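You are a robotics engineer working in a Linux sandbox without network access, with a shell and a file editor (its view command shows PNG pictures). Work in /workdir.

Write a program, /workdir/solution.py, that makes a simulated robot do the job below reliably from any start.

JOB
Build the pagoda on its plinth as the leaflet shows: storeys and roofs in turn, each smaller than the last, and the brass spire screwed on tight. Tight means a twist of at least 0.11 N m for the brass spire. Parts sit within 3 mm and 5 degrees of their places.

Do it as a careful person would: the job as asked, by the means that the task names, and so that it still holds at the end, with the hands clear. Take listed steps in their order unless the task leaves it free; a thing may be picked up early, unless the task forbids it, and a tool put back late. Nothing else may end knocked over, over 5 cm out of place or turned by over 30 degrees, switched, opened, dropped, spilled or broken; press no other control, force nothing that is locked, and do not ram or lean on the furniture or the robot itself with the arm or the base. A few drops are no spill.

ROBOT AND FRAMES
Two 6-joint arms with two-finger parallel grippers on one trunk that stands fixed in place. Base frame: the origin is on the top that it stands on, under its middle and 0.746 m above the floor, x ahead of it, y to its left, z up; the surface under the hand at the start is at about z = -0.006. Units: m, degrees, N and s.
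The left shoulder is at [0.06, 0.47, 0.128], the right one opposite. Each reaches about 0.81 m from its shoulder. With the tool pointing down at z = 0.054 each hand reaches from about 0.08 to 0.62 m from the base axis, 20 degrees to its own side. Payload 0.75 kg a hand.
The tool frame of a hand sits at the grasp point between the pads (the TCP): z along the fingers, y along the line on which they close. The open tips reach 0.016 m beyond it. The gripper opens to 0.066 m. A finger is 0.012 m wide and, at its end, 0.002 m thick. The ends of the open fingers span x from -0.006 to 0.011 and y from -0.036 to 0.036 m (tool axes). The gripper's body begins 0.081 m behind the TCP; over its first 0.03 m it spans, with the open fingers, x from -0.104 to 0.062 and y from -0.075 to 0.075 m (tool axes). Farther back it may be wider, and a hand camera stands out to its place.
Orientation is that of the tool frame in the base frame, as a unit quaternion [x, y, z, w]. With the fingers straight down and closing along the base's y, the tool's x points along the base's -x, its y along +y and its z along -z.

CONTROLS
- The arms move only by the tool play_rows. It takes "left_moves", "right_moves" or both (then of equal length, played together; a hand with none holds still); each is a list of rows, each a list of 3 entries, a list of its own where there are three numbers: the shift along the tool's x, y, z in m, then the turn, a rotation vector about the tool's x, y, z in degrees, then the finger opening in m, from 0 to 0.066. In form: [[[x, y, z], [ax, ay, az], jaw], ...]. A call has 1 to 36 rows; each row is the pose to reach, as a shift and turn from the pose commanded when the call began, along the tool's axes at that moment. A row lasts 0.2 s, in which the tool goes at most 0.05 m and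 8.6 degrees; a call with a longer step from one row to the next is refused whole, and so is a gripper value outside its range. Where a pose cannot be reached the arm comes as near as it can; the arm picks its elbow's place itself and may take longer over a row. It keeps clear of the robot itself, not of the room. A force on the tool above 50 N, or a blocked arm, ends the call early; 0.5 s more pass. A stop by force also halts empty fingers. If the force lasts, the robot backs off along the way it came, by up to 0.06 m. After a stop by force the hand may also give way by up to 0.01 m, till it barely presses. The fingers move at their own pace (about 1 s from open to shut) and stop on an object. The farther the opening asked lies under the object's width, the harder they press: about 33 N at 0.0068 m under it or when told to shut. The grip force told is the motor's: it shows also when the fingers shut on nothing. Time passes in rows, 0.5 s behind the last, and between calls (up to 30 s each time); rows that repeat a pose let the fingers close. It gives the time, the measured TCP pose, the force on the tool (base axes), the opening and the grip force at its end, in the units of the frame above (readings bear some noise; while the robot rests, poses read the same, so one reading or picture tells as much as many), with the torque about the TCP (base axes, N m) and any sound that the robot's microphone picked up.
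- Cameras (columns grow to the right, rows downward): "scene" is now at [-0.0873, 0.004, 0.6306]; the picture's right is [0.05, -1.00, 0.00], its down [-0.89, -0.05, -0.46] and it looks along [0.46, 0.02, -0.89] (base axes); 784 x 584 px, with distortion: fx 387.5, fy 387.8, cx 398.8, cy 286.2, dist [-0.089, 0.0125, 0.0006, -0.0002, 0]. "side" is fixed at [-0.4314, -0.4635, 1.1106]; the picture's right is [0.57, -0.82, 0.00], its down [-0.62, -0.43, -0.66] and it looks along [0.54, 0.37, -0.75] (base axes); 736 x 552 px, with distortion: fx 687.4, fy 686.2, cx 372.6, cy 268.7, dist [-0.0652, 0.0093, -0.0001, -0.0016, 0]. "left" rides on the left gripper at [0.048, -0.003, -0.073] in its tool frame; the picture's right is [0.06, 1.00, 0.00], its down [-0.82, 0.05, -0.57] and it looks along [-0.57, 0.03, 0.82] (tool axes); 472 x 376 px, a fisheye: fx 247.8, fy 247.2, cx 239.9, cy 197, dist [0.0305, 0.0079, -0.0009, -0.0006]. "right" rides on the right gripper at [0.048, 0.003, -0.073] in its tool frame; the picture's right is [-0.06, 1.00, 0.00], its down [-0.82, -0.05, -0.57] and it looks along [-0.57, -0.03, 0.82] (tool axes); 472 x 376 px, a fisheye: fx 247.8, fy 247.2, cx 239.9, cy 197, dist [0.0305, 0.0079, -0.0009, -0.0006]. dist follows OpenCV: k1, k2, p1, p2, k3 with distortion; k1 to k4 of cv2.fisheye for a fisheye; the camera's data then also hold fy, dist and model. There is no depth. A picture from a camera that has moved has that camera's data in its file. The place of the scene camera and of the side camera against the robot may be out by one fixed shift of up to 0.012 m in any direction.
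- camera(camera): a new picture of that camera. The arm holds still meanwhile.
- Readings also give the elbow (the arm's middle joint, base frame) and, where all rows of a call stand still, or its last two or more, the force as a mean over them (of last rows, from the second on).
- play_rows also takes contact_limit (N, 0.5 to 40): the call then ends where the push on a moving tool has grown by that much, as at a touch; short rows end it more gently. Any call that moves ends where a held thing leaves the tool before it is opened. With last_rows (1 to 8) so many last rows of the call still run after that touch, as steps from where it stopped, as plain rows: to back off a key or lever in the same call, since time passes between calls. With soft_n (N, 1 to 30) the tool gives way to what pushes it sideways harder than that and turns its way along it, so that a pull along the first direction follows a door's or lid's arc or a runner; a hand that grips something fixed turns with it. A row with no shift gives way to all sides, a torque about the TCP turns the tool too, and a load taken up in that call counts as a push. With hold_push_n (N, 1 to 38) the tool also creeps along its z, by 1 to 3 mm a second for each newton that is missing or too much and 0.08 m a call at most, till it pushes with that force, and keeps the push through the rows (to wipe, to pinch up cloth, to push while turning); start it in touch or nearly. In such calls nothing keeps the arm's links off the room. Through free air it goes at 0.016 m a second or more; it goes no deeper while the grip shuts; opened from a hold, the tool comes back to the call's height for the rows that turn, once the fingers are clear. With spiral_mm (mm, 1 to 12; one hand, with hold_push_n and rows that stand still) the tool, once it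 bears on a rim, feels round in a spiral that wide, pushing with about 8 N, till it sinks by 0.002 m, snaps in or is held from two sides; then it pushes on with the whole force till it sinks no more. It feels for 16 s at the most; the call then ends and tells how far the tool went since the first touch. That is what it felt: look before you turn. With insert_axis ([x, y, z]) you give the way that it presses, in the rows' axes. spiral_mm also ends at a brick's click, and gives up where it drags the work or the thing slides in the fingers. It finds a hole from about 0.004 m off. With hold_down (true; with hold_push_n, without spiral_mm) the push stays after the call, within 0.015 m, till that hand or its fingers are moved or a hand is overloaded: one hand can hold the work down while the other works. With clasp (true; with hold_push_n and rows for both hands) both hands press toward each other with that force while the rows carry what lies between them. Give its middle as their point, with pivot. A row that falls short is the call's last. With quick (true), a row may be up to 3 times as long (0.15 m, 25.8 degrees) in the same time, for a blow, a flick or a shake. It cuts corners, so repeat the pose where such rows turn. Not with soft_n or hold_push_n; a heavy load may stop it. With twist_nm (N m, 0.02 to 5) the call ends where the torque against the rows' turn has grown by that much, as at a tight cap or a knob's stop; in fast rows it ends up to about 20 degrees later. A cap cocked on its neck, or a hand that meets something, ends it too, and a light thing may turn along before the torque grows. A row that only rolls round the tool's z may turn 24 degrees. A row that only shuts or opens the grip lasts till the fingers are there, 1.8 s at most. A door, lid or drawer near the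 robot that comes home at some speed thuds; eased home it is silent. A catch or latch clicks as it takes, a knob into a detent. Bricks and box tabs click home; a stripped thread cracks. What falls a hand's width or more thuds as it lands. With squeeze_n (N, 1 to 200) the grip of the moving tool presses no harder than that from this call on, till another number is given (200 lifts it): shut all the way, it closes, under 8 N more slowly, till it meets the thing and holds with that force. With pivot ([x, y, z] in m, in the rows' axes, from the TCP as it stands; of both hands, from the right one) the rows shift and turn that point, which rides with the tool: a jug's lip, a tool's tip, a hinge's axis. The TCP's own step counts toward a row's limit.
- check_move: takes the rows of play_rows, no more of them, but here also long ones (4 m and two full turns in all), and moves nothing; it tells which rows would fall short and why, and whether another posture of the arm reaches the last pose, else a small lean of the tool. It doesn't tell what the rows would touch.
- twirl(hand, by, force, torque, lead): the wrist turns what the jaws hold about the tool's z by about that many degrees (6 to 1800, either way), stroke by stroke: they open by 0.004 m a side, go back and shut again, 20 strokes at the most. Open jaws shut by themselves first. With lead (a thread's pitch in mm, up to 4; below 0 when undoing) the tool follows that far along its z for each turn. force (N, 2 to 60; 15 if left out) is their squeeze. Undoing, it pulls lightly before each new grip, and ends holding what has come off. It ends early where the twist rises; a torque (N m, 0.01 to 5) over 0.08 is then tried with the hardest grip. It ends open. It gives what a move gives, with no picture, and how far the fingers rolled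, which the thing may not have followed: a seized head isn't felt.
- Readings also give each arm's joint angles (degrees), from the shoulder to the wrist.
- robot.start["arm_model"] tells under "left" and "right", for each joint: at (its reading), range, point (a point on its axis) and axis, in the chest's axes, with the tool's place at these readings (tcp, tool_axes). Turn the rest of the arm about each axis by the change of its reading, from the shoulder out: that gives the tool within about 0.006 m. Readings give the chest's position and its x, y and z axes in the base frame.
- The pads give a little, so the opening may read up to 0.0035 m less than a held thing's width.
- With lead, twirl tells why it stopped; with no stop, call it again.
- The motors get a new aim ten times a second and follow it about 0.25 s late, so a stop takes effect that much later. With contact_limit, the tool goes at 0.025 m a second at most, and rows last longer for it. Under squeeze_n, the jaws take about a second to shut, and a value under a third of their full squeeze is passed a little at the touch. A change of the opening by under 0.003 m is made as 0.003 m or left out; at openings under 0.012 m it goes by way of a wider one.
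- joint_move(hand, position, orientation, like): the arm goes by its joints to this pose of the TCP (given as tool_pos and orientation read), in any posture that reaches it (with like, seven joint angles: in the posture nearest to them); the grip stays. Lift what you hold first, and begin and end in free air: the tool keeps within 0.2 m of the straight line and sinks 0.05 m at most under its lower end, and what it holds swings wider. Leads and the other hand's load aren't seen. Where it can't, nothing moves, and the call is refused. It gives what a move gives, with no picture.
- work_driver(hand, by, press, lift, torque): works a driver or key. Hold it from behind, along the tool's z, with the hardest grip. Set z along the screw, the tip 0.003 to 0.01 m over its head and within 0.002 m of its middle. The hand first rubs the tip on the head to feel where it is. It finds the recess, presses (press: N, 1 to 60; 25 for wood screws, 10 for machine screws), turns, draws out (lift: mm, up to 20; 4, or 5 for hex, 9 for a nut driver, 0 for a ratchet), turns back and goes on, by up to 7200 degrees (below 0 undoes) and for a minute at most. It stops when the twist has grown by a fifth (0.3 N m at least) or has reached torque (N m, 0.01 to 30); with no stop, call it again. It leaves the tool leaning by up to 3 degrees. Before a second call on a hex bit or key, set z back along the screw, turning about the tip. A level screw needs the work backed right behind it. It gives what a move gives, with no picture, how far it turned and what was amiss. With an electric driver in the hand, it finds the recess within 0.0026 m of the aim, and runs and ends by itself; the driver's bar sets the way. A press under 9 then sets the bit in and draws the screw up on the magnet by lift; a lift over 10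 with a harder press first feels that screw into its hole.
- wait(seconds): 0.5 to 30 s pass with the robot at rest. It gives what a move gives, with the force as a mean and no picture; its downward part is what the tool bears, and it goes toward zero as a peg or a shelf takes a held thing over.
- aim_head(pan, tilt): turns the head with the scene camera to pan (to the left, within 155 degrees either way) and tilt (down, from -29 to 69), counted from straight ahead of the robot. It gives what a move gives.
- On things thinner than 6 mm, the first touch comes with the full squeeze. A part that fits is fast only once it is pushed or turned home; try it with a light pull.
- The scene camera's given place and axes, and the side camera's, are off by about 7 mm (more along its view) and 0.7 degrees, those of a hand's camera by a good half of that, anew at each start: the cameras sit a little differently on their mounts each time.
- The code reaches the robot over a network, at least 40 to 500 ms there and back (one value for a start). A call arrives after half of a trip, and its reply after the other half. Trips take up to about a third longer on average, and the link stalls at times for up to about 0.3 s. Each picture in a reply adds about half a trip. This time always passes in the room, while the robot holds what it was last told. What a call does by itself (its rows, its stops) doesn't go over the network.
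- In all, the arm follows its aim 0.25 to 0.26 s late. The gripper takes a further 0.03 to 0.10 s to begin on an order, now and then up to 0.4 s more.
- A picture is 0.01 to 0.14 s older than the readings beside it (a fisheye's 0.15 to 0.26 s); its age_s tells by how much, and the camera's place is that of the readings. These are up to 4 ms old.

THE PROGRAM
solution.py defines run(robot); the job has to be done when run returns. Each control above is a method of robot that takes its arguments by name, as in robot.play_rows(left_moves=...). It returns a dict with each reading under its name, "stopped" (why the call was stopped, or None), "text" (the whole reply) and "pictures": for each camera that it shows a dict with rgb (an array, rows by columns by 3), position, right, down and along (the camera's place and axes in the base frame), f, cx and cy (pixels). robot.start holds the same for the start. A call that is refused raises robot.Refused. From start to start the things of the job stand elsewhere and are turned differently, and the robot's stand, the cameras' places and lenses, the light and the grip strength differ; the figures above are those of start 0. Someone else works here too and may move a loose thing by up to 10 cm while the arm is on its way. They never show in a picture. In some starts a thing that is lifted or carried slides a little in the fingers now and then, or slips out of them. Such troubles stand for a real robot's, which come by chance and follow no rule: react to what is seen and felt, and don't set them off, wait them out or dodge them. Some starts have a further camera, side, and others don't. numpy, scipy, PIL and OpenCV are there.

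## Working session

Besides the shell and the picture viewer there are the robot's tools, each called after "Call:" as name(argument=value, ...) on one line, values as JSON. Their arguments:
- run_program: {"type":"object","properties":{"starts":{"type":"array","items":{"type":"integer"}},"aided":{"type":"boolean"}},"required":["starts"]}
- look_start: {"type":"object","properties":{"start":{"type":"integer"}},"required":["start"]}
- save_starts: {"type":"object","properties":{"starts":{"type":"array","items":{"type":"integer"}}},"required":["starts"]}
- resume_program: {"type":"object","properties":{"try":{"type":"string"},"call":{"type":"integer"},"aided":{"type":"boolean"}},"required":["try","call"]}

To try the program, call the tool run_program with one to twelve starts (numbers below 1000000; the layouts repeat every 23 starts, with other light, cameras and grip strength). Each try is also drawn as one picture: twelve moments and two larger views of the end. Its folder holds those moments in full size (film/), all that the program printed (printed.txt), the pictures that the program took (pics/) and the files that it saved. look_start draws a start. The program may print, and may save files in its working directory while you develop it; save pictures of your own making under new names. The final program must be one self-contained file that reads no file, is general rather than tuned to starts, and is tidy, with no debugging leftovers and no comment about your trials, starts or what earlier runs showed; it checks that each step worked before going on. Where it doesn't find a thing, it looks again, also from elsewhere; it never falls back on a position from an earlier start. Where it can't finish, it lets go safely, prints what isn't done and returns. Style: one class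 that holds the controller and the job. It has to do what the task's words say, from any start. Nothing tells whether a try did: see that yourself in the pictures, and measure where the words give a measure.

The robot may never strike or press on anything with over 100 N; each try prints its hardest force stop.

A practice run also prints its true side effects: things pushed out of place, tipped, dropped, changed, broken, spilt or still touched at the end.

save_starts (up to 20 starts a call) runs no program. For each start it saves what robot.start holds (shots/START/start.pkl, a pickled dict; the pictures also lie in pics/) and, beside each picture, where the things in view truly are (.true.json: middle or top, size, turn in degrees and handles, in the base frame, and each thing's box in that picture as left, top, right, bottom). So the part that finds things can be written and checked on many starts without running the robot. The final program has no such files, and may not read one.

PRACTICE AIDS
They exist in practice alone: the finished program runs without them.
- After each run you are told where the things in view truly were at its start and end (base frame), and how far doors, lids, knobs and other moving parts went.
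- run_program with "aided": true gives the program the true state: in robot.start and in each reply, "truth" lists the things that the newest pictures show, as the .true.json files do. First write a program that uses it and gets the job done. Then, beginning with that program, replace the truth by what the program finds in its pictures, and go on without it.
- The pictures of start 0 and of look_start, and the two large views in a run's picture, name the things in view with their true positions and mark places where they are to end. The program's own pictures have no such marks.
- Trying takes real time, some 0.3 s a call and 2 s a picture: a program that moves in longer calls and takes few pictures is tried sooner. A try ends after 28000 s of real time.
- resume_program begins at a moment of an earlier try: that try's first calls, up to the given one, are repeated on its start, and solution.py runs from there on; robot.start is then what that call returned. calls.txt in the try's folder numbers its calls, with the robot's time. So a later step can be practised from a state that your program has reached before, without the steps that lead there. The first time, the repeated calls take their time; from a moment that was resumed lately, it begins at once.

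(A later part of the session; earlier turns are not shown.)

View /workdir/pics/a.jpg

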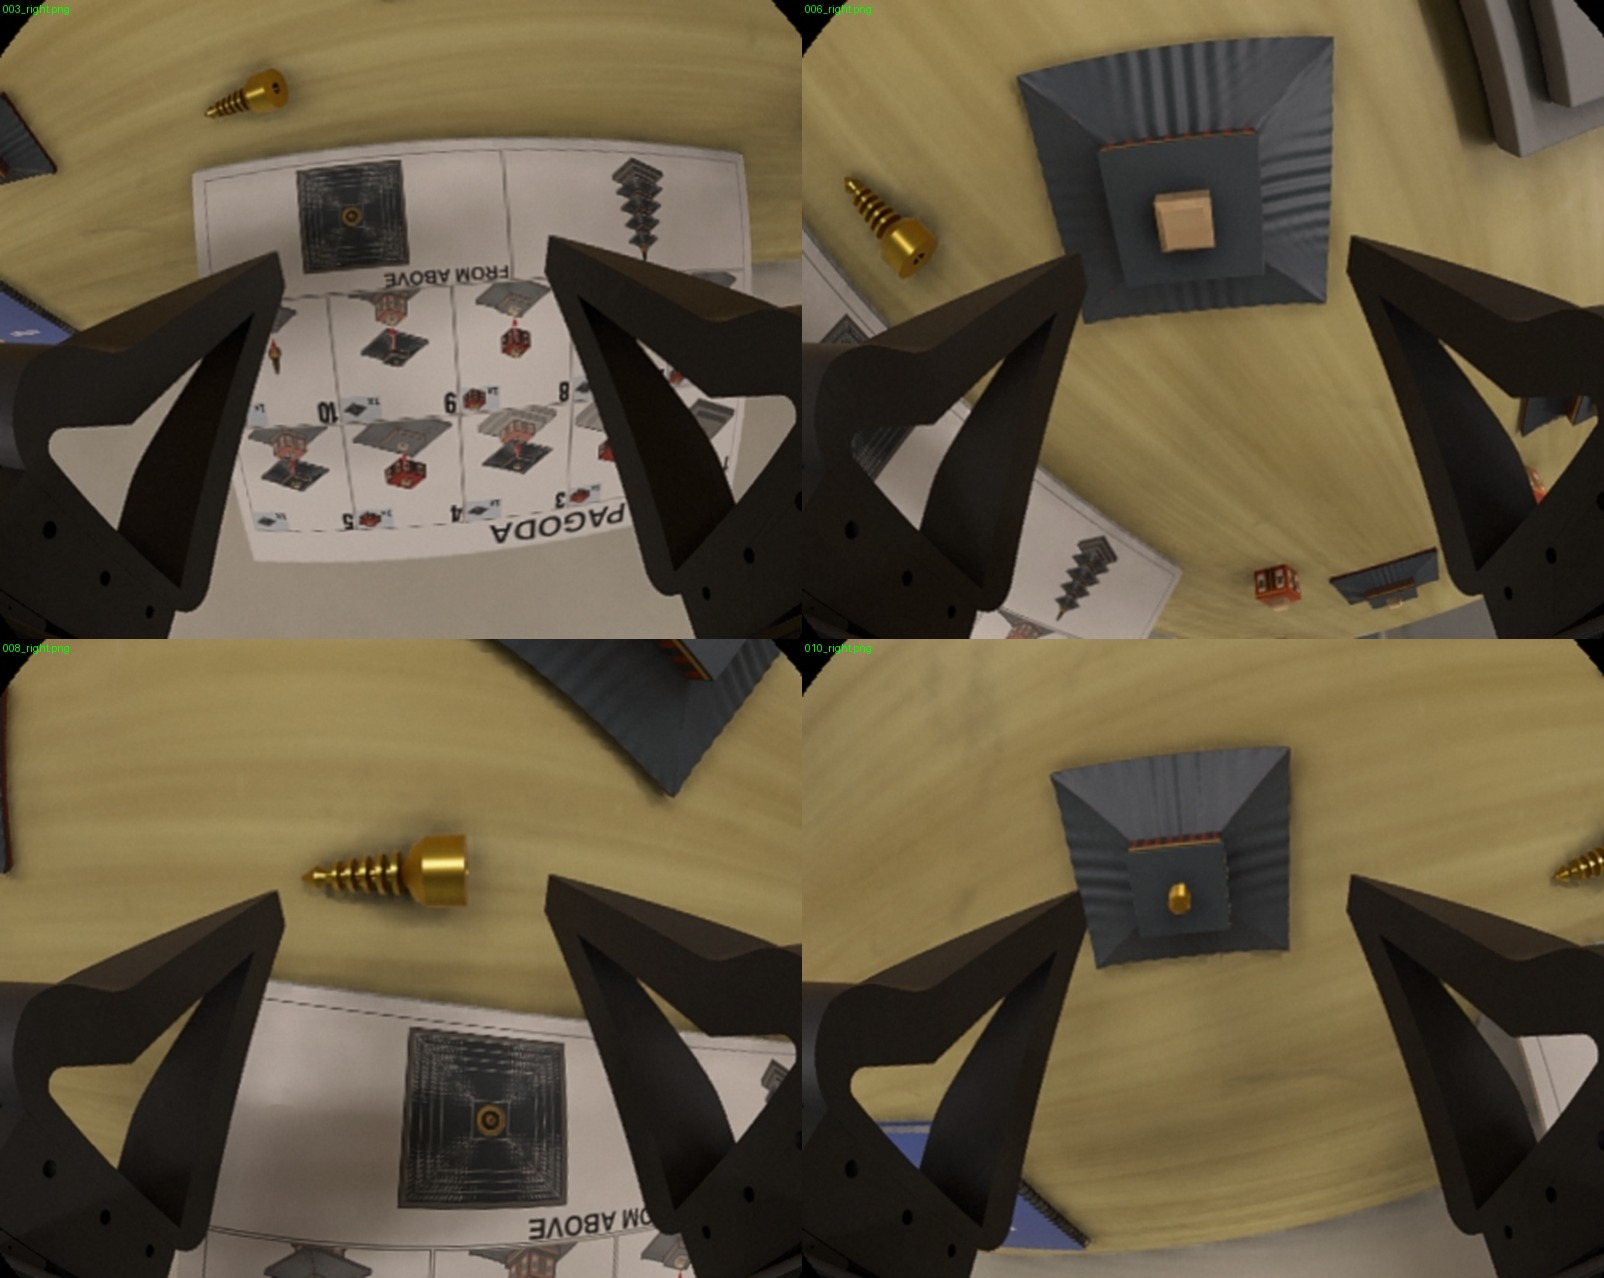

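View /workdir/pics/b.jpg

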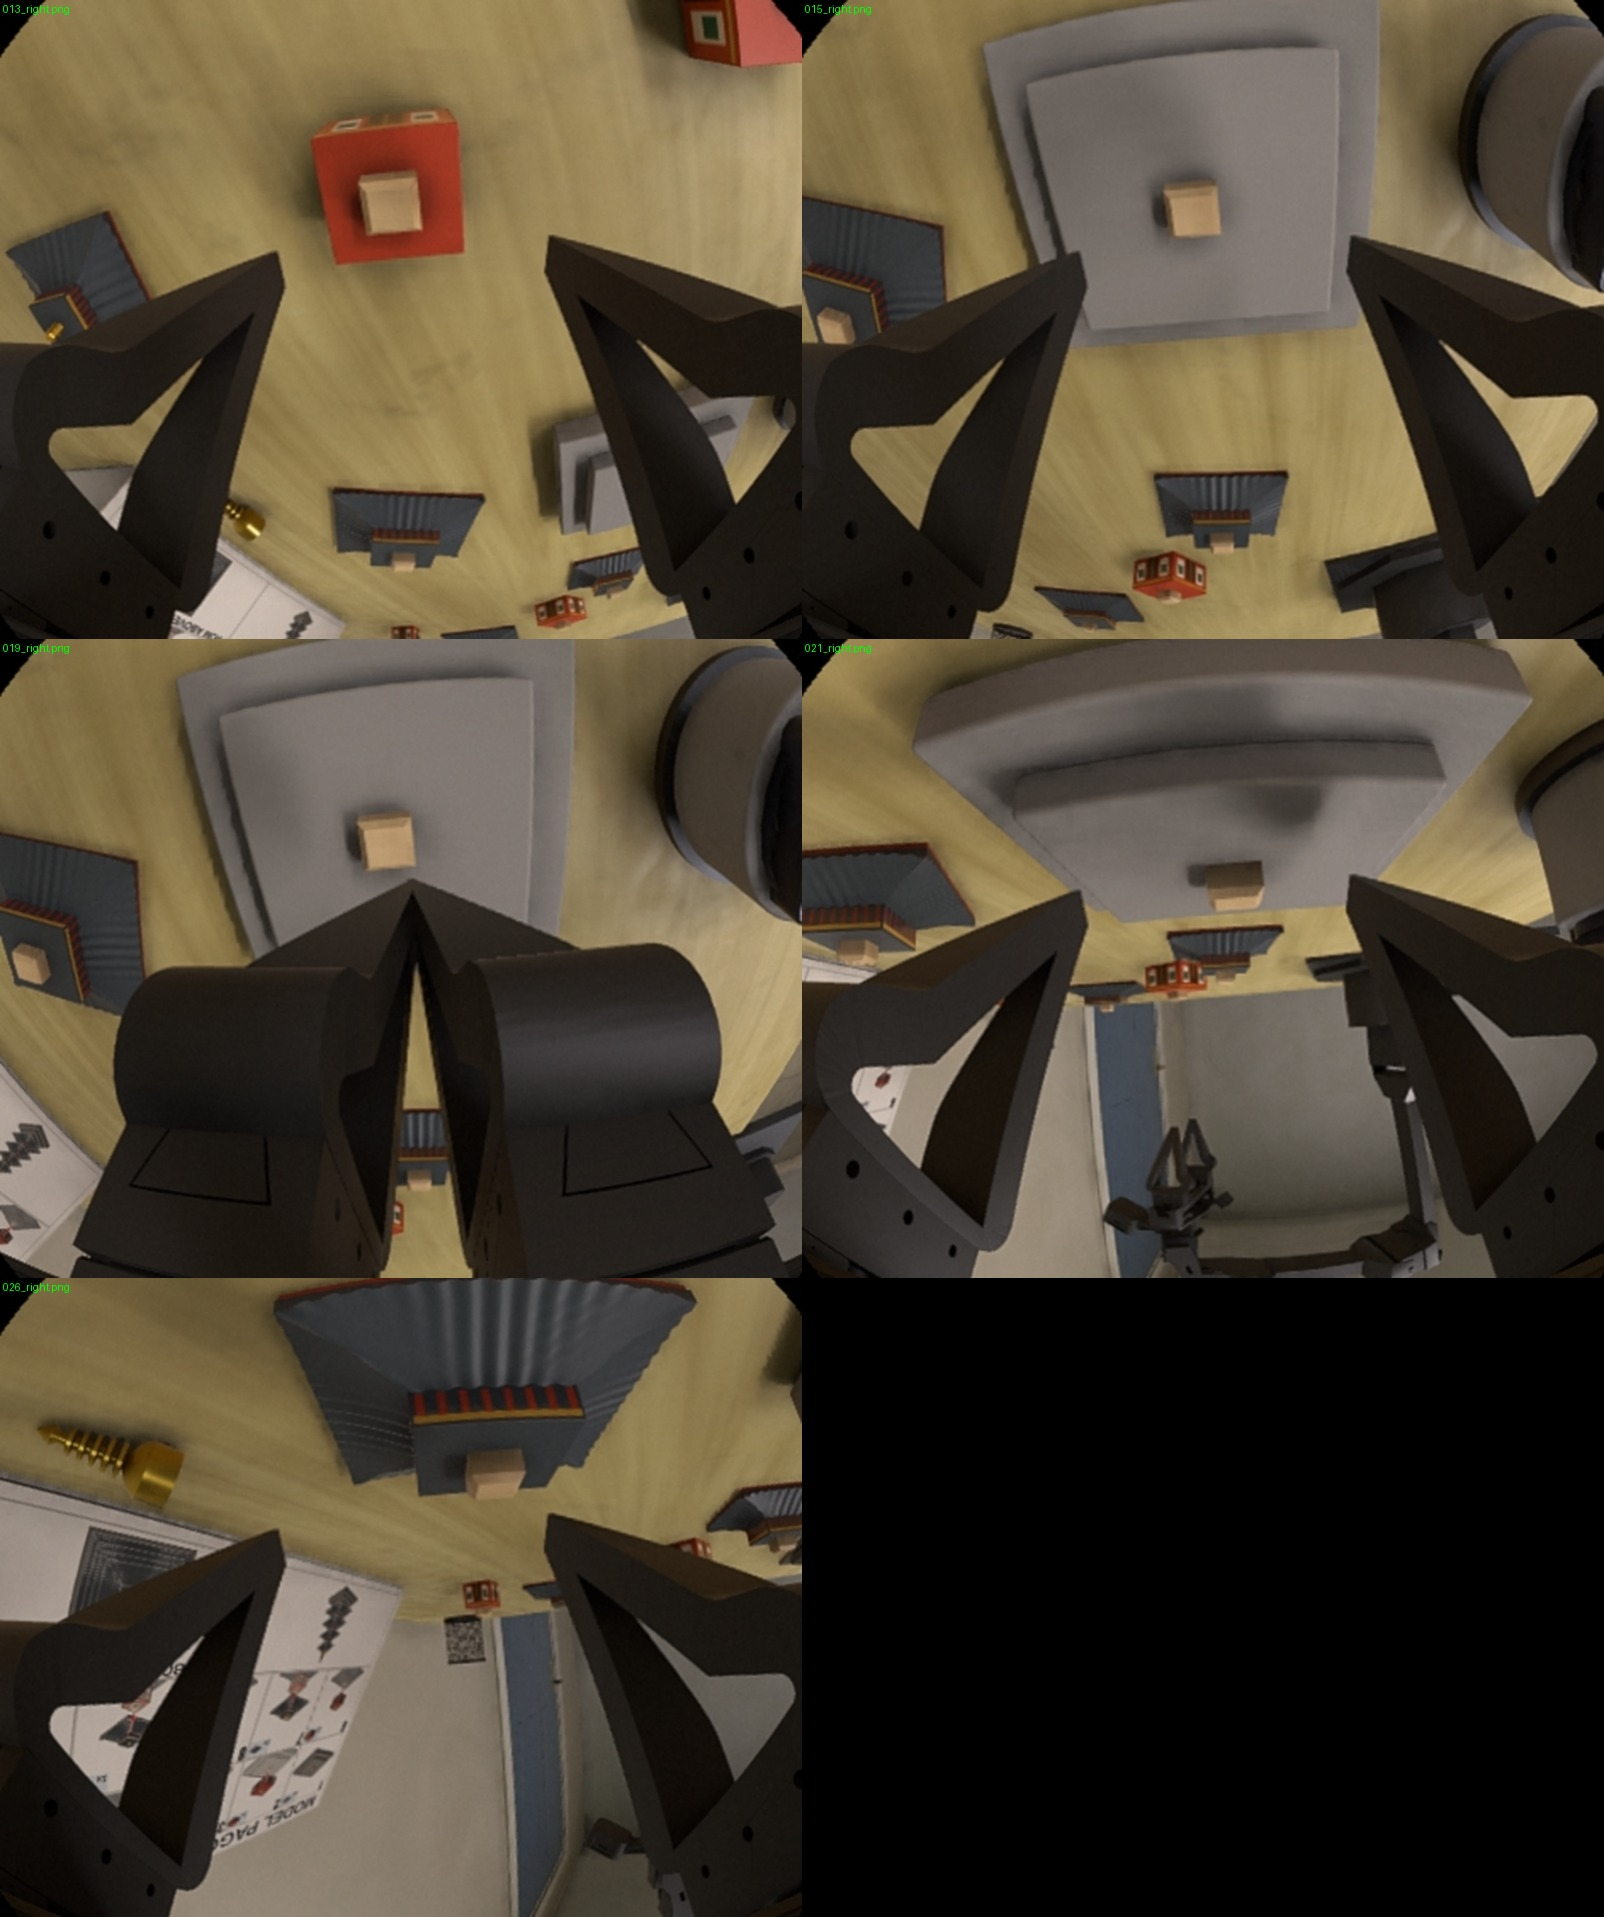

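```bash
cd /workdir; cat > kin.py <<'E'
import numpy as np
from scipy.spatial.transform import Rotation as Rot
def down(yaw=0,pitch=0):
    return (Rot.from_euler('z',yaw,degrees=True)*Rot.from_euler('y',-pitch,degrees=True)*Rot.from_quat([0,1,0,0])).as_matrix()
def rz(a): c,s=np.cos(a),np.sin(a); return np.array([[c,-s,0],[s,c,0],[0,0,1]])
def ry(a): c,s=np.cos(a),np.sin(a); return np.array([[c,0,s],[0,1,0],[-s,0,c]])
L1=np.hypot(.3,.06);A1=np.arctan2(.06,.3);L2=.3;L3=.1998
SH={'left':np.array([.06,.47,.1278]),'right':np.array([.06,-.47,.1278])}
def fk(h,q):
    R=rz(q[0]); p=SH[h]+R@ry(q[1]+A1)@[0,0,L1]
    R=R@ry(q[1]+q[2]); p=p+R@[0,0,L2]
    R=R@rz(q[3])@ry(q[4])@rz(q[5])
    return p+R@[0,0,L3],R
def ik(h,p,R):
    w=p-R[:,2]*L3-SH[h]
    q0=np.arctan2(w[1],w[0]); r=np.hypot(w[0],w[1]); d=np.linalg.norm(w)
    c=(d*d-L1*L1-L2*L2)/(2*L1*L2)
    if abs(c)>1: return None
    e=np.arccos(c)
    a=np.arctan2(r,w[2])-np.arctan2(L2*np.sin(e),L1+L2*np.cos(e))
    q1=a-A1;q2=e+A1
    M=(rz(q0)@ry(q1+q2)).T@R
    return np.array([q0,q1,q2,np.arctan2(M[1,2],M[0,2]),np.arccos(M[2,2]),np.arctan2(M[2,1],-M[2,0])])
if __name__=='__main__':
    import pickle
    for s in range(4):
        d=pickle.load(open(f'shots/{s}/start.pkl','rb'))
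        for h in SH:
            print(np.round(np.degrees(ik(h,np.array(d[h+'_tool_pos']),Rot.from_quat(d[h+'_orientation']).as_matrix())),2),d['arm_model'][h]['at'])
E
python3 kin.py
(cat kin.py | sed '/^if __name__/,$d'; cat <<'E'
import pickle
def run(robot):
    st=robot.start
    cmd={h:(np.array(st[h+'_tool_pos']),Rot.from_quat(st[h+'_orientation']).as_matrix()) for h in ('left','right')}
    log=[]
    def move(h,p,R,jaw=0.066,n=None,hold=0,**kw):
        p0,R0=cmd[h]
        d=R0.T@(np.array(p)-p0); rv=Rot.from_matrix(R0.T@R).as_rotvec(degrees=True)
        n=n or int(max(2,np.ceil(np.linalg.norm(d)/0.03),np.ceil(np.linalg.norm(rv)/7)))
        rows=[[list(d*k/n),list(rv*k/n),jaw] for k in list(range(1,n+1))+[n]*hold]
        r=robot.play_rows(**{h+'_moves':rows},**kw)
        cmd[h]=(np.array(p),R)
        qc=np.degrees(ik(h,np.array(p),R)); q=np.degrees(ik(h,np.array(r[h+'_tool_pos']),Rot.from_quat(r[h+'_orientation']).as_matrix()))
        print(h,'cmd',np.round(p,4),'err',np.round((r[h+'_tool_pos']-np.array(p))*1000,1),'q',np.round(q,2),'dq',np.round(q-qc,2),r['stopped'],r[h+'_wrist_force'],r['time'])
        log.append((h,p,R,{k:v for k,v in r.items()}))
        return r
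    def pic(c):
        r=robot.camera(camera=c); print([k for k in r])
        return r
    move('left',[0.33,0.35,0.2],down(0))
    h='right'
    p=np.array([0.2,-0.06,0.12]);R=down(76)
    move(h,p,R); move(h,p,R);move(h,p,R,hold=10)
    q=ik(h,p,R)
    for j in range(6):
        print('joint',j)
        for a in [0.3,0.6,0.9,1.2,1.5,1.2,0.9,0.6,0.3,0,-0.3,-0.6,-0.9,0]:
            qq=q.copy();qq[j]+=np.radians(a)*(1 if j<3 else 1.5)
            move(h,*fk(h,qq))
    print(r if 0 else '')
E
) > solution.py
```

```text
[-3.959e+01  3.780e+00  8.159e+01 -4.000e-02  9.594e+01 -3.948e+01] [39.61, 3.89, 0.0, 81.54, 0.06, 95.94, 39.42]
[5.286e+01 1.993e+01 6.597e+01 1.000e-02 9.541e+01 5.251e+01] [52.83, 20.06, 0.0, 65.86, 0.05, 95.42, 52.46]
[-0.37 -3.92 99.59  0.11 85.48 -0.27] [0.42, -3.75, 0.0, 99.44, -0.11, 85.54, 0.22]
[ 7.340e+00 -9.790e+00  8.446e+01 -8.000e-02  1.065e+02  7.890e+00] [7.23, -9.76, 0.0, 84.48, 0.01, 106.47, 7.77]
[-4.237e+01  1.393e+01  7.409e+01  6.000e-02  9.327e+01 -4.214e+01] [42.35, 14.05, 0.0, 74.0, -0.03, 93.3, 42.07]
[41.39  9.74 79.88 -0.   91.6  40.93] [41.39, 9.83, 0.0, 79.83, 0.01, 91.57, 40.97]
[-5.6620e+01  4.4250e+01  2.4830e+01 -4.0000e-02  1.1232e+02 -5.6180e+01] [56.6, 44.39, 0.0, 24.67, 0.11, 112.38, 56.08]
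[3.874e+01 1.900e-01 8.425e+01 2.000e-02 9.686e+01 3.851e+01] [38.75, 0.25, 0.0, 84.24, 0.03, 96.82, 38.5]
```

Call:
run_program(starts=[0])

```text
start 0: the program ran to its end; ended at 95 s after 88 calls; force stops 0; side effects: none; picture: runs/004_start0/film.png
truly, at the start (base frame, m): pagoda plinth middle [0.163, -0.02, 0.014], turned 166.0 degrees; largest pagoda storey middle [0.06, -0.274, 0.014], turned 168.0 degrees; largest pagoda roof middle [0.477, 0.429, 0.013], turned 164.0 degrees; second largest pagoda storey middle [0.312, 0.31, 0.014], turned 17.0 degrees; second largest pagoda roof middle [0.349, -0.035, 0.013], turned 53.0 degrees; second smallest pagoda storey middle [0.214, -0.262, 0.014], turned 155.0 degrees; second smallest pagoda roof middle [0.227, 0.208, 0.013], turned 72.0 degrees; smallest pagoda storey middle [0.543, 0.29, 0.014], turned 79.0 degrees; smallest pagoda roof middle [0.371, -0.3, 0.012], turned 157.0 degrees; brass spire middle [0.446, -0.126, 0.002], turned -88.0 degrees; pagoda leaflet middle [0.631, -0.016, 0.126], turned -106.0 degrees
truly, at the end (base frame, m): pagoda plinth middle [0.163, -0.02, 0.014], turned 166.0 degrees; largest pagoda storey middle [0.06, -0.274, 0.014], turned 168.0 degrees; largest pagoda roof middle [0.477, 0.429, 0.013], turned 164.0 degrees; second largest pagoda storey middle [0.312, 0.31, 0.014], turned 17.0 degrees; second largest pagoda roof middle [0.349, -0.035, 0.013], turned 53.0 degrees; second smallest pagoda storey middle [0.214, -0.262, 0.014], turned 155.0 degrees; second smallest pagoda roof middle [0.227, 0.208, 0.013], turned 72.0 degrees; smallest pagoda storey middle [0.543, 0.29, 0.014], turned 79.0 degrees; smallest pagoda roof middle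 [0.371, -0.3, 0.012], turned 157.0 degrees; brass spire middle [0.446, -0.126, 0.002], turned -88.0 degrees; pagoda leaflet middle [0.631, -0.016, 0.126], turned -106.0 degrees
8.69 -0.49 73.6  -4.54] dq [-0.11  0.1   0.27 -0.49  0.05  0.31] None [0.4, 1.0, 0.2] 79.8
right cmd [ 0.2  -0.06  0.12] err [ 2.6 -1.4 -2.2] q [71.04 16.79 88.7  -0.63 74.64 -4.5 ] dq [-0.11  0.1   0.29 -0.63 -0.26  0.35] None [0.1, 0.5, -1.2] 80.8
joint 5
right cmd [ 0.2  -0.06  0.12] err [ 2.3 -2.3 -2.2] q [71.03 16.77 88.72 -0.6  74.89 -4.44] dq [-0.12  0.09  0.3  -0.6  -0.02 -0.03] None [1.0, -0.2, -0.9] 81.9
right cmd [ 0.2  -0.06  0.12] err [ 2.2 -2.8 -2.2] q [71.03 16.79 88.7  -0.63 75.05 -3.85] dq [-0.12  0.1   0.29 -0.63  0.15  0.1 ] None [-0.5, -2.6, -1.2] 83.0
right cmd [ 0.2  -0.06  0.12] err [ 2.2 -1.2 -2. ] q [71.03 16.81 88.62 -0.46 74.73 -3.49] dq [-0.12  0.13  0.21 -0.46 -0.17  0.02] None [1.1, 1.0, -0.1] 84.0
right cmd [ 0.2  -0.06  0.12] err [ 1.7 -2.1 -2. ] q [71.06 16.73 88.75 -0.49 74.84 -3.12] dq [-0.08  0.04  0.33 -0.49 -0.06 -0.07] None [-0.3, -0.3, -0.5] 85.0
right cmd [ 0.2  -0.06  0.12] err [ 1.6 -2.4 -1.9] q [71.08 16.77 88.67 -0.52 75.04 -2.69] dq [-0.07  0.08  0.26 -0.52  0.14 -0.08] None [-0.6, 0.2, 0.0] 86.1
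right cmd [ 0.2  -0.06  0.12] err [ 1.5 -2.6 -1.9] q [71.12 16.77 88.67 -0.62 75.11 -2.71] dq [-0.02  0.08  0.26 -0.62  0.21  0.35] None [-0.6, -1.7, -1.3] 87.1
right cmd [ 0.2  -0.06  0.12] err [ 1.5 -2.6 -1.9] q [71.12 16.77 88.67 -0.62 75.11 -2.86] dq [-0.02  0.08  0.26 -0.62  0.21  0.64] None [0.3, -1.4, -0.3] 88.1
right cmd [ 0.2  -0.06  0.12] err [ 1.2 -2.9 -1.9] q [71.14 16.86 88.53 -0.59 75.4  -3.35] dq [-0.01  0.18  0.12 -0.59  0.5   0.61] None [-1.6, -2.6, -1.8] 89.2
right cmd [ 0.2  -0.06  0.12] err [ 1.3 -1.8 -2. ] q [71.05 16.77 88.68 -0.33 74.9  -4.16] dq [-0.09  0.09  0.26 -0.33 -0.    0.25] None [0.0, -1.8, -1.2] 90.2
right cmd [ 0.2  -0.06  0.12] err [ 2.1 -2.1 -2. ] q [71.1  16.83 88.6  -0.69 75.02 -4.17] dq [-0.04  0.15  0.18 -0.69  0.11  0.68] None [0.4, 0.1, -0.2] 91.2
right cmd [ 0.2  -0.06  0.12] err [ 2.1 -2.2 -2. ] q [71.1  16.81 88.63 -0.7  75.   -4.75] dq [-0.05  0.13  0.21 -0.7   0.1   0.55] None [-0.1, 0.0, -0.1] 92.2
right cmd [ 0.2  -0.06  0.12] err [ 2.1 -2.3 -2. ] q [71.1  16.79 88.66 -0.7  74.99 -5.23] dq [-0.05  0.11  0.24 -0.7   0.09  0.52] None [0.6, -0.3, 0.1] 93.2
right cmd [ 0.2  -0.06  0.12] err [ 2.  -2.4 -2. ] q [71.08 16.83 88.6  -0.64 75.1  -5.84] dq [-0.07  0.14  0.19 -0.64  0.2   0.36] None [-0.3, -1.4, -0.4] 94.3
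right cmd [ 0.2  -0.06  0.12] err [ 1.8 -1.8 -2. ] q [71.11 16.82 88.61 -0.6  74.95 -4.83] dq [-0.04  0.14  0.19 -0.6   0.05  0.02] None [-0.6, 0.5, -0.4] 95.3
```

```bash
cd /workdir; cut -d']' -f2-4 runs/004_start0/printed.txt | head -80
```

```text
 err [ 1.8 -3.2  0. ] q [-2.4320e+01 -1.1110e+01  1.0761e+02 -9.0000e-02  8.3710e+01 -2.4080e+01] dq [-0.36  0.69 -0.69 -0.09  0.21 -0.12
 err [4.1 0.8 1.4] q [70.83 16.8  87.97 -0.36 74.91 -4.79] dq [-0.32  0.11 -0.44 -0.36  0.01  0.06
 err [4.3 0.7 1.1] q [70.8  16.8  88.02 -0.36 74.86 -4.82] dq [-0.35  0.12 -0.4  -0.36 -0.05  0.04
 err [4.3 0.7 1.1] q [70.8  16.8  88.02 -0.36 74.86 -4.82] dq [-0.35  0.12 -0.4  -0.36 -0.05  0.04
joint 0
 err [ 4.4 -0.2 -0.1] q [71.08 16.75 88.34 -0.46 74.65 -4.83] dq [-0.36  0.06 -0.07 -0.46 -0.25  0.03
 err [ 3.8 -0.5 -0.3] q [71.47 16.76 88.36 -0.49 74.78 -4.76] dq [-0.28  0.08 -0.06 -0.49 -0.12  0.1 
 err [ 3.6 -0.9 -0.1] q [71.8  16.77 88.31 -0.53 74.98 -4.67] dq [-0.25  0.08 -0.1  -0.53  0.08  0.18
 err [ 4.1 -0.3 -0.2] q [72.09 16.68 88.46 -0.63 74.57 -4.42] dq [-0.25 -0.    0.04 -0.63 -0.33  0.44
 err [ 3.7 -0.4 -0.6] q [72.44 16.66 88.57 -0.63 74.49 -4.48] dq [-0.2  -0.02  0.15 -0.63 -0.42  0.38
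 err [ 1.   0.4 -0.6] q [72.53 16.75 88.43 -0.66 74.69 -4.48] dq [ 0.18  0.07  0.02 -0.66 -0.21  0.38
 err [-1.4 -0.1 -0.6] q [72.4  16.77 88.41 -0.39 75.08 -4.59] dq [ 0.35  0.09 -0.01 -0.39  0.18  0.27
 err [-1.   0.1 -0.6] q [72.08 16.77 88.41 -0.46 74.98 -4.56] dq [ 0.33  0.08 -0.01 -0.46  0.08  0.29
 err [-1.4  0.6 -0.5] q [71.83 16.73 88.45 -0.43 74.82 -4.82] dq [ 0.38  0.05  0.03 -0.43 -0.08  0.03
 err [-1.6  1.3 -0.7] q [71.58 16.75 88.46 -0.39 74.63 -4.83] dq [ 0.43  0.06  0.04 -0.39 -0.27  0.02
 err [-2.2  1.2 -0.7] q [71.37 16.8  88.38 -0.43 74.82 -4.87] dq [ 0.52  0.11 -0.03 -0.43 -0.09 -0.02
 err [-1.4  1.3 -1. ] q [70.95 16.77 88.49 -0.39 74.58 -4.73] dq [ 0.4   0.09  0.07 -0.39 -0.32  0.13
 err [-1.1  1.4 -0.7] q [70.63 16.8  88.39 -0.39 74.65 -4.73] dq [ 0.38  0.11 -0.03 -0.39 -0.25  0.12
 err [ 3.5 -1.3 -0.6] q [70.86 16.8  88.37 -0.46 74.99 -4.8 ] dq [-0.29  0.11 -0.05 -0.46  0.09  0.05
joint 1
 err [ 3.6 -0.9  1.7] q [70.88 16.71 88.5  -0.49 74.69 -4.77] dq [-0.27 -0.27  0.08 -0.49 -0.21  0.08
 err [ 2.9 -1.4  2.3] q [70.94 16.91 88.51 -0.5  74.89 -4.71] dq [-0.21 -0.37  0.1  -0.5  -0.01  0.15
 err [ 3.6 -0.1  3.4] q [70.87 17.18 88.35 -0.4  74.72 -4.8 ] dq [-0.27 -0.41 -0.07 -0.4  -0.18  0.05
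 err [ 3.2 -0.1  3.5] q [70.91 17.43 88.4  -0.37 74.67 -4.7 ] dq [-0.24 -0.45 -0.01 -0.37 -0.23  0.15
 err [3.2 0.2 4.2] q [70.86 17.67 88.34 -0.24 74.68 -4.78] dq [-0.29 -0.51 -0.07 -0.24 -0.22  0.07
 err [ 3.2 -1.6  1.5] q [70.88 17.75 88.33 -0.44 75.16 -4.78] dq [-0.27 -0.14 -0.09 -0.44  0.26  0.07
 err [ 3.3 -0.9 -0.8] q [70.87 17.67 88.44 -0.37 74.8  -4.81] dq [-0.28  0.09  0.03 -0.37 -0.1   0.04
 err [ 3.1 -1.7 -3. ] q [70.88 17.74 88.32 -0.44 75.17 -4.71] dq [-0.27  0.46 -0.1  -0.44  0.27  0.14
 err [ 3.2 -1.4 -5.2] q [70.94 17.69 88.39 -0.57 74.96 -4.69] dq [-0.21  0.71 -0.03 -0.57  0.06  0.17
 err [ 3.1 -1.6 -7.1] q [70.94 17.63 88.4  -0.57 75.01 -4.68] dq [-0.2   0.95 -0.01 -0.57  0.11  0.17
 err [ 3.  -1.7 -7.7] q [70.94 17.42 88.39 -0.54 75.08 -4.63] dq [-0.21  1.03 -0.02 -0.54  0.18  0.22
 err [ 3.  -2.  -7.3] q [70.94 17.08 88.38 -0.57 75.17 -4.62] dq [-0.2   1.   -0.04 -0.57  0.27  0.23
 err [ 2.9 -2.2 -7.8] q [70.96 16.78 88.47 -0.6  75.13 -4.6 ] dq [-0.19  1.    0.05 -0.6   0.23  0.26
 err [ 3.   0.1 -0.9] q [70.95 16.82 88.39 -0.39 74.63 -4.73] dq [-0.2   0.14 -0.03 -0.39 -0.27  0.13
joint 2
 err [ 3.2  0.4 -0.3] q [70.93 16.82 88.57 -0.36 74.7  -4.69] dq [-0.22  0.14 -0.15 -0.36 -0.2   0.17
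 err [ 3.7  0.5 -0.4] q [70.95 16.76 88.97 -0.56 74.48 -4.61] dq [-0.2   0.08 -0.04 -0.56 -0.42  0.24
 err [ 2.7  0.6 -0.4] q [70.94 16.83 89.16 -0.24 74.7  -4.87] dq [-0.21  0.15 -0.15 -0.24 -0.2  -0.02
 err [ 3.   0.3 -0.3] q [70.95 16.74 89.58 -0.37 74.59 -4.73] dq [-0.2   0.06 -0.03 -0.37 -0.31  0.12
 err [ 3.  -0.5 -1.3] q [70.92 16.73 90.1  -0.38 74.5  -4.69] dq [-0.23  0.05  0.18 -0.38 -0.4   0.16
 err [ 2.1 -3.4 -2.7] q [70.92 16.81 89.97 -0.41 75.12 -4.59] dq [-0.23  0.13  0.36 -0.41  0.22  0.26
 err [ 2.1 -3.9 -3.9] q [70.95 16.86 89.84 -0.54 75.01 -4.52] dq [-0.2   0.18  0.52 -0.54  0.11  0.33
 err [ 1.4 -3.8 -3.2] q [71.01 16.78 89.51 -0.47 75.1  -4.57] dq [-0.14  0.1   0.49 -0.47  0.2   0.28
 err [ 1.9 -4.3 -3.7] q [70.95 16.78 89.32 -0.5  75.05 -4.53] dq [-0.2   0.09  0.6  -0.5   0.15  0.32
 err [ 1.8 -4.3 -3.7] q [71.05 16.78 89.01 -0.7  75.06 -4.48] dq [-0.1   0.1   0.6  -0.7   0.16  0.38
 err [ 0.8 -3.7 -4.7] q [71.03 16.75 88.96 -0.33 74.64 -4.75] dq [-0.11  0.06  0.84 -0.33 -0.26  0.11
 err [ 1.1 -4.  -4.7] q [71.06 16.86 88.48 -0.5  74.97 -4.68] dq [-0.08  0.18  0.67 -0.5   0.07  0.17
 err [ 1.4 -4.  -3.8] q [71.06 16.81 88.08 -0.59 75.08 -4.56] dq [-0.08  0.12  0.56 -0.59  0.18  0.29
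 err [ 3.2  0.1 -1.4] q [71.03 16.78 88.56 -0.62 74.38 -4.59] dq [-0.12  0.09  0.14 -0.62 -0.52  0.27
joint 3
 err [ 3.  -2.3 -1.6] q [71.02 16.77 88.6  -0.33 74.97 -4.61] dq [-0.13  0.09  0.19 -0.78  0.07  0.25
 err [ 2.7 -0.8 -1.8] q [71.03 16.84 88.54  0.33 74.69 -4.67] dq [-0.11  0.16  0.12 -0.57 -0.21  0.18
 err [ 2.7 -1.1 -1.8] q [71.   16.85 88.51  0.82 74.81 -4.59] dq [-0.15  0.17  0.09 -0.53 -0.09  0.27
 err [ 2.4 -1.6 -1.7] q [71.04 16.85 88.5   1.22 74.98 -4.58] dq [-0.11  0.16  0.08 -0.58  0.08  0.27
 err [ 2.2 -2.6 -1.7] q [71.05 16.76 88.63  1.61 75.1  -4.58] dq [-0.1   0.08  0.21 -0.64  0.2   0.28
 err [ 1.8 -2.2 -1.8] q [71.03 16.84 88.54  1.34 75.15 -4.62] dq [-0.12  0.15  0.12 -0.46  0.25  0.23
 err [ 1.7 -1.4 -1.8] q [71.01 16.82 88.55  1.05 74.92 -4.73] dq [-0.14  0.14  0.14 -0.3   0.02  0.13
 err [ 1.8 -0.4 -2. ] q [71.   16.81 88.63  0.69 74.54 -4.8 ] dq [-0.14  0.12  0.21 -0.21 -0.36  0.05
 err [ 1.4 -1.3 -2.2] q [71.05 16.78 88.71  0.13 74.7  -4.6 ] dq [-0.09  0.1   0.29 -0.32 -0.2   0.25
 err [ 2.2 -0.6 -2.3] q [71.04 16.83 88.66 -0.43 74.51 -4.63] dq [-0.11  0.14  0.24 -0.43 -0.39  0.22
 err [ 1.1 -0.9 -2.4] q [70.98 16.81 88.7  -0.46 74.64 -4.68] dq [-0.17  0.13  0.29 -0.01 -0.26  0.18
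 err [ 1.1 -1.6 -2.1] q [71.04 16.86 88.58 -1.12 75.   -4.7 ] dq [-0.11  0.17  0.17 -0.22  0.1   0.15
 err [ 1.2 -1.9 -2.2] q [71.03 16.74 88.76 -1.62 74.83 -4.73] dq [-0.11  0.06  0.34 -0.27 -0.07  0.12
 err [ 3.4 -2.1 -2.1] q [71.   16.79 88.68 -0.83 74.78 -4.81] dq [-0.15  0.1   0.27 -0.83 -0.12  0.04
joint 4
 err [ 2.6 -1.  -2.1] q [71.03 16.89 88.53 -0.57 75.21 -4.6 ] dq [-0.12  0.2   0.12 -0.57 -0.14  0.25
 err [ 2.6 -1.5 -2. ] q [71.01 16.77 88.69 -0.57 75.58 -4.47] dq [-0.14  0.09  0.28 -0.57 -0.22  0.39
 err [ 2.9 -1.  -2.2] q [71.02 16.79 88.68 -0.64 75.89 -4.6 ] dq [-0.13  0.11  0.27 -0.64 -0.36  0.26
 err [ 1.7 -1.1 -2.1] q [71.07 16.78 88.7  -0.41 76.43 -4.45] dq [-0.08  0.09  0.28 -0.41 -0.27  0.4 
 err [ 2.1 -0.8 -2.2] q [71.03 16.83 88.63 -0.41 76.86 -4.65] dq [-0.12  0.14  0.21 -0.41 -0.29  0.21
 err [ 1.6 -2.3 -2.1] q [71.03 16.83 88.63 -0.41 76.86 -4.65] dq [-0.12  0.14  0.21 -0.41  0.16  0.21
 err [ 2.2 -1.5 -2.1] q [71.03 16.78 88.68 -0.51 76.09 -4.62] dq [-0.12  0.1   0.26 -0.51 -0.16  0.23
 err [ 1.4 -2.1 -2.2] q [71.   16.75 88.77 -0.27 75.76 -4.64] dq [-0.15  0.06  0.35 -0.27 -0.05  0.21
 err [ 1.6 -2.1 -2.2] q [71.09 16.8  88.68 -0.53 75.41 -4.55] dq [-0.05  0.12  0.26 -0.53  0.05  0.3 
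 err [ 2.5 -1.9 -2.2] q [71.   16.75 88.75 -0.56 74.72 -4.56] dq [-0.14  0.07  0.33 -0.56 -0.18  0.29
 err [ 1.8 -1.7 -2.1] q [71.03 16.79 88.67 -0.39 74.37 -4.58] dq [-0.12  0.11  0.26 -0.39 -0.08  0.27
 err [ 2.2 -1.9 -2.2] q [71.04 16.79 88.7  -0.56 73.9  -4.59] dq [-0.11  0.1   0.28 -0.56 -0.1   0.26
 err [ 1.9 -2.3 -2.2] q [71.03 16.78 88.69 -0.49 73.6  -4.54] dq [-0.11  0.1   0.27 -0.49  0.05  0.31
 err [ 2.6 -1.4 -2.2] q [71.04 16.79 88.7  -0.63 74.64 -4.5 ] dq [-0.11  0.1   0.29 -0.63 -0.26  0.35
joint 5
```

```bash
cd /workdir; cat > vis.py <<'E'
import numpy as np, cv2, json
from PIL import Image
def load(path):
    d=json.load(open(path.replace('.png','.json')))
    d['rgb']=np.array(Image.open(path).convert('RGB'))
    return d
def campose(p):
    R=np.array([p['right'],p['down'],p['along']],float).T
    u,_,v=np.linalg.svd(R); T=np.eye(4);T[:3,:3]=u@v;T[:3,3]=p['position'];return T
def project(p,X):
    k=p['dist']
    if p['model']=='fisheye':
        r=np.hypot(X[...,0],X[...,1])+1e-12; t=np.arctan2(r,X[...,2]);t2=t*t
        s=t*(1+t2*(k[0]+t2*(k[1]+t2*(k[2]+t2*k[3]))))/r
        x,y=X[...,0]*s,X[...,1]*s
    else:
        z=np.maximum(X[...,2],1e-3);a,b=X[...,0]/z,X[...,1]/z;r2=np.minimum(a*a+b*b,4)
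        s=1+r2*(k[0]+r2*(k[1]+r2*k[4]))
        x=a*s+2*k[2]*a*b+k[3]*(r2+2*a*a);y=b*s+k[2]*(r2+2*b*b)+2*k[3]*a*b
    return np.stack([p['f']*x+p['cx'],p['fy']*y+p['cy']],-1)
def rays(p,uv):
    K=np.array([[p['f'],0,p['cx']],[0,p['fy'],p['cy']],[0,0,1]]);uv=np.array(uv,float).reshape(-1,1,2)
    n=(cv2.fisheye.undistortPoints if p['model']=='fisheye' else cv2.undistortPoints)(uv,K,np.array(p['dist'],float)).reshape(-1,2)
    d=np.c_[n,np.ones(len(n))];return d/np.linalg.norm(d,axis=1)[:,None]
def rectify(p,uv,fov,size,flip=True):
    z=rays(p,[uv])[0];x=np.cross([0,1,0],z);x/=np.linalg.norm(x);y=np.cross(z,x)
    f=size[0]/2/np.tan(np.radians(fov/2));s=-1 if flip else 1
    a,b=np.meshgrid(np.arange(size[0])-size[0]/2,np.arange(size[1])-size[1]/2)
    D=s*a[...,None]*x+s*b[...,None]*y+f*z
    m=project(p,D).astype(np.float32)
    return cv2.remap(p['rgb'],m[...,0],m[...,1],cv2.INTER_CUBIC)
E
(cat kin.py | sed '/^if __name__/,$d'; cat <<'E'
import pickle
def run(robot):
    st=robot.start
    cmd={h:(np.array(st[h+'_tool_pos']),Rot.from_quat(st[h+'_orientation']).as_matrix()) for h in ('left','right')}
    log=[]
    def move(h,p,R,jaw=0.066,n=None,hold=0,**kw):
        p0,R0=cmd[h]
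        d=R0.T@(np.array(p)-p0); rv=Rot.from_matrix(R0.T@R).as_rotvec(degrees=True)
        n=n or int(max(2,np.ceil(np.linalg.norm(d)/0.03),np.ceil(np.linalg.norm(rv)/7)))
        rows=[[list(d*k/n),list(rv*k/n),jaw] for k in list(range(1,n+1))+[n]*hold]
        r=robot.play_rows(**{h+'_moves':rows},**kw)
        cmd[h]=(np.array(p),R)
        log.append(('move',h,p,R,{k:v for k,v in r.items()}))
        return r
    def pic(c,tag):
        r=robot.camera(camera=c); print([k for k in r]); log.append(('pic',c,tag,r))
        return r
    T={t['name']:t for t in st['truth']}
    def views(h,name,yaw0,back=0.05,z=0.05):
        c=np.array(T[name]['centre']); 
        move(h,[c[0],c[1],0.13],down(yaw0))
        for dy,pitch,b,zz in [(0,0,0,0.06),(0,30,0.01,0.06),(0,48,back,z),(40,48,back,z),(40,20,0.01,0.06)]:
            y=np.radians(yaw0+dy)
            move(h,[c[0]-b*np.cos(y),c[1]-b*np.sin(y),zz],down(yaw0+dy,pitch),hold=1); pic(h,name)
        move(h,[c[0],c[1],0.13],down(yaw0))
    views('left','largest pagoda roof',-16)
    views('left','smallest pagoda storey',-11-30)
    views('left','second largest pagoda storey',-73)
    views('left','second smallest pagoda roof',-108)
    move('left',[0.33,0.35,0.2],down(0))
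    views('right','pagoda plinth',36,0.06,0.06)
    views('right','second largest pagoda roof',53-40)
    views('right','smallest pagoda roof',-23,0.03)
    views('right','brass spire',0,0.02,0.04)
    views('right','second smallest pagoda storey',25,0.03)
    pickle.dump(log,open('log.pkl','wb'))
E
) > solution.py
```

```text
(no output)
```

Call:
run_program(starts=[0], aided=true)

```text
start 0: the program ran to its end; ended at 115 s after 109 calls; force stops 2, the hardest at 60 N; side effects: none; picture: runs/005_start0/film.png
truly, at the start (base frame, m): pagoda plinth middle [0.163, -0.02, 0.014], turned 166.0 degrees; largest pagoda storey middle [0.06, -0.274, 0.014], turned 168.0 degrees; largest pagoda roof middle [0.477, 0.429, 0.013], turned 164.0 degrees; second largest pagoda storey middle [0.312, 0.31, 0.014], turned 17.0 degrees; second largest pagoda roof middle [0.349, -0.035, 0.013], turned 53.0 degrees; second smallest pagoda storey middle [0.214, -0.262, 0.014], turned 155.0 degrees; second smallest pagoda roof middle [0.227, 0.208, 0.013], turned 72.0 degrees; smallest pagoda storey middle [0.543, 0.29, 0.014], turned 79.0 degrees; smallest pagoda roof middle [0.371, -0.3, 0.012], turned 157.0 degrees; brass spire middle [0.446, -0.126, 0.002], turned -88.0 degrees; pagoda leaflet middle [0.631, -0.016, 0.126], turned -106.0 degrees
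truly, at the end (base frame, m): pagoda plinth middle [0.163, -0.02, 0.014], turned 166.0 degrees; largest pagoda storey middle [0.06, -0.274, 0.014], turned 168.0 degrees; largest pagoda roof middle [0.477, 0.429, 0.013], turned 164.0 degrees; second largest pagoda storey middle [0.312, 0.31, 0.014], turned 17.0 degrees; second largest pagoda roof middle [0.349, -0.035, 0.013], turned 53.0 degrees; second smallest pagoda storey middle [0.214, -0.262, 0.014], turned 155.0 degrees; second smallest pagoda roof middle [0.227, 0.208, 0.013], turned 72.0 degrees; smallest pagoda storey middle [0.577, 0.29, 0.014], turned 93.0 degrees; smallest pagoda roof middle [0.374, -0.302, 0.012], turned 154.0 degrees; brass spire middle [0.446, -0.126, 0.002], turned -88.0 degrees; pagoda leaflet middle [0.631, -0.016, 0.126], turned -106.0 degrees; pen pot middle [0.774, 0.606, 0.043], turned -99.0 degrees
['stopped', 'text', 'taken', 'truth', 'pictures']
['stopped', 'text', 'taken', 'truth', 'pictures']
['stopped', 'text', 'taken', 'truth', 'pictures']
['stopped', 'text', 'taken', 'truth', 'pictures']
['stopped', 'text', 'taken', 'truth', 'pictures']
['stopped', 'text', 'taken', 'truth', 'pictures']
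['stopped', 'text', 'taken', 'truth', 'pictures']
['stopped', 'text', 'taken', 'truth', 'pictures']
['stopped', 'text', 'taken', 'truth', 'pictures']
['stopped', 'text', 'taken', 'truth', 'pictures']
['stopped', 'text', 'taken', 'truth', 'pictures']
['stopped', 'text', 'taken', 'truth', 'pictures']
['stopped', 'text', 'taken', 'truth', 'pictures']
['stopped', 'text', 'taken', 'truth', 'pictures']
['stopped', 'text', 'taken', 'truth', 'pictures']
['stopped', 'text', 'taken', 'truth', 'pictures']
['stopped', 'text', 'taken', 'truth', 'pictures']
['stopped', 'text', 'taken', 'truth', 'pictures']
['stopped', 'text', 'taken', 'truth', 'pictures']
['stopped', 'text', 'taken', 'truth', 'pictures']
['stopped', 'text', 'taken', 'truth', 'pictures']
['stopped', 'text', 'taken', 'truth', 'pictures']
['stopped', 'text', 'taken', 'truth', 'pictures']
['stopped', 'text', 'taken', 'truth', 'pictures']
['stopped', 'text', 'taken', 'truth', 'pictures']
['stopped', 'text', 'taken', 'truth', 'pictures']
['stopped', 'text', 'taken', 'truth', 'pictures']
['stopped', 'text', 'taken', 'truth', 'pictures']
['stopped', 'text', 'taken', 'truth', 'pictures']
['stopped', 'text', 'taken', 'truth', 'pictures']
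['stopped', 'text', 'taken', 'truth', 'pictures']
['stopped', 'text', 'taken', 'truth', 'pictures']
['stopped', 'text', 'taken', 'truth', 'pictures']
['stopped', 'text', 'taken', 'truth', 'pictures']
['stopped', 'text', 'taken', 'truth', 'pictures']
['stopped', 'text', 'taken', 'truth', 'pictures']
['stopped', 'text', 'taken', 'truth', 'pictures']
['stopped', 'text', 'taken', 'truth', 'pictures']
['stopped', 'text', 'taken', 'truth', 'pictures']
['stopped', 'text', 'taken', 'truth', 'pictures']
['stopped', 'text', 'taken', 'truth', 'pictures']
['stopped', 'text', 'taken', 'truth', 'pictures']
['stopped', 'text', 'taken', 'truth', 'pictures']
['stopped', 'text', 'taken', 'truth', 'pictures']
['stopped', 'text', 'taken', 'truth', 'pictures']
```

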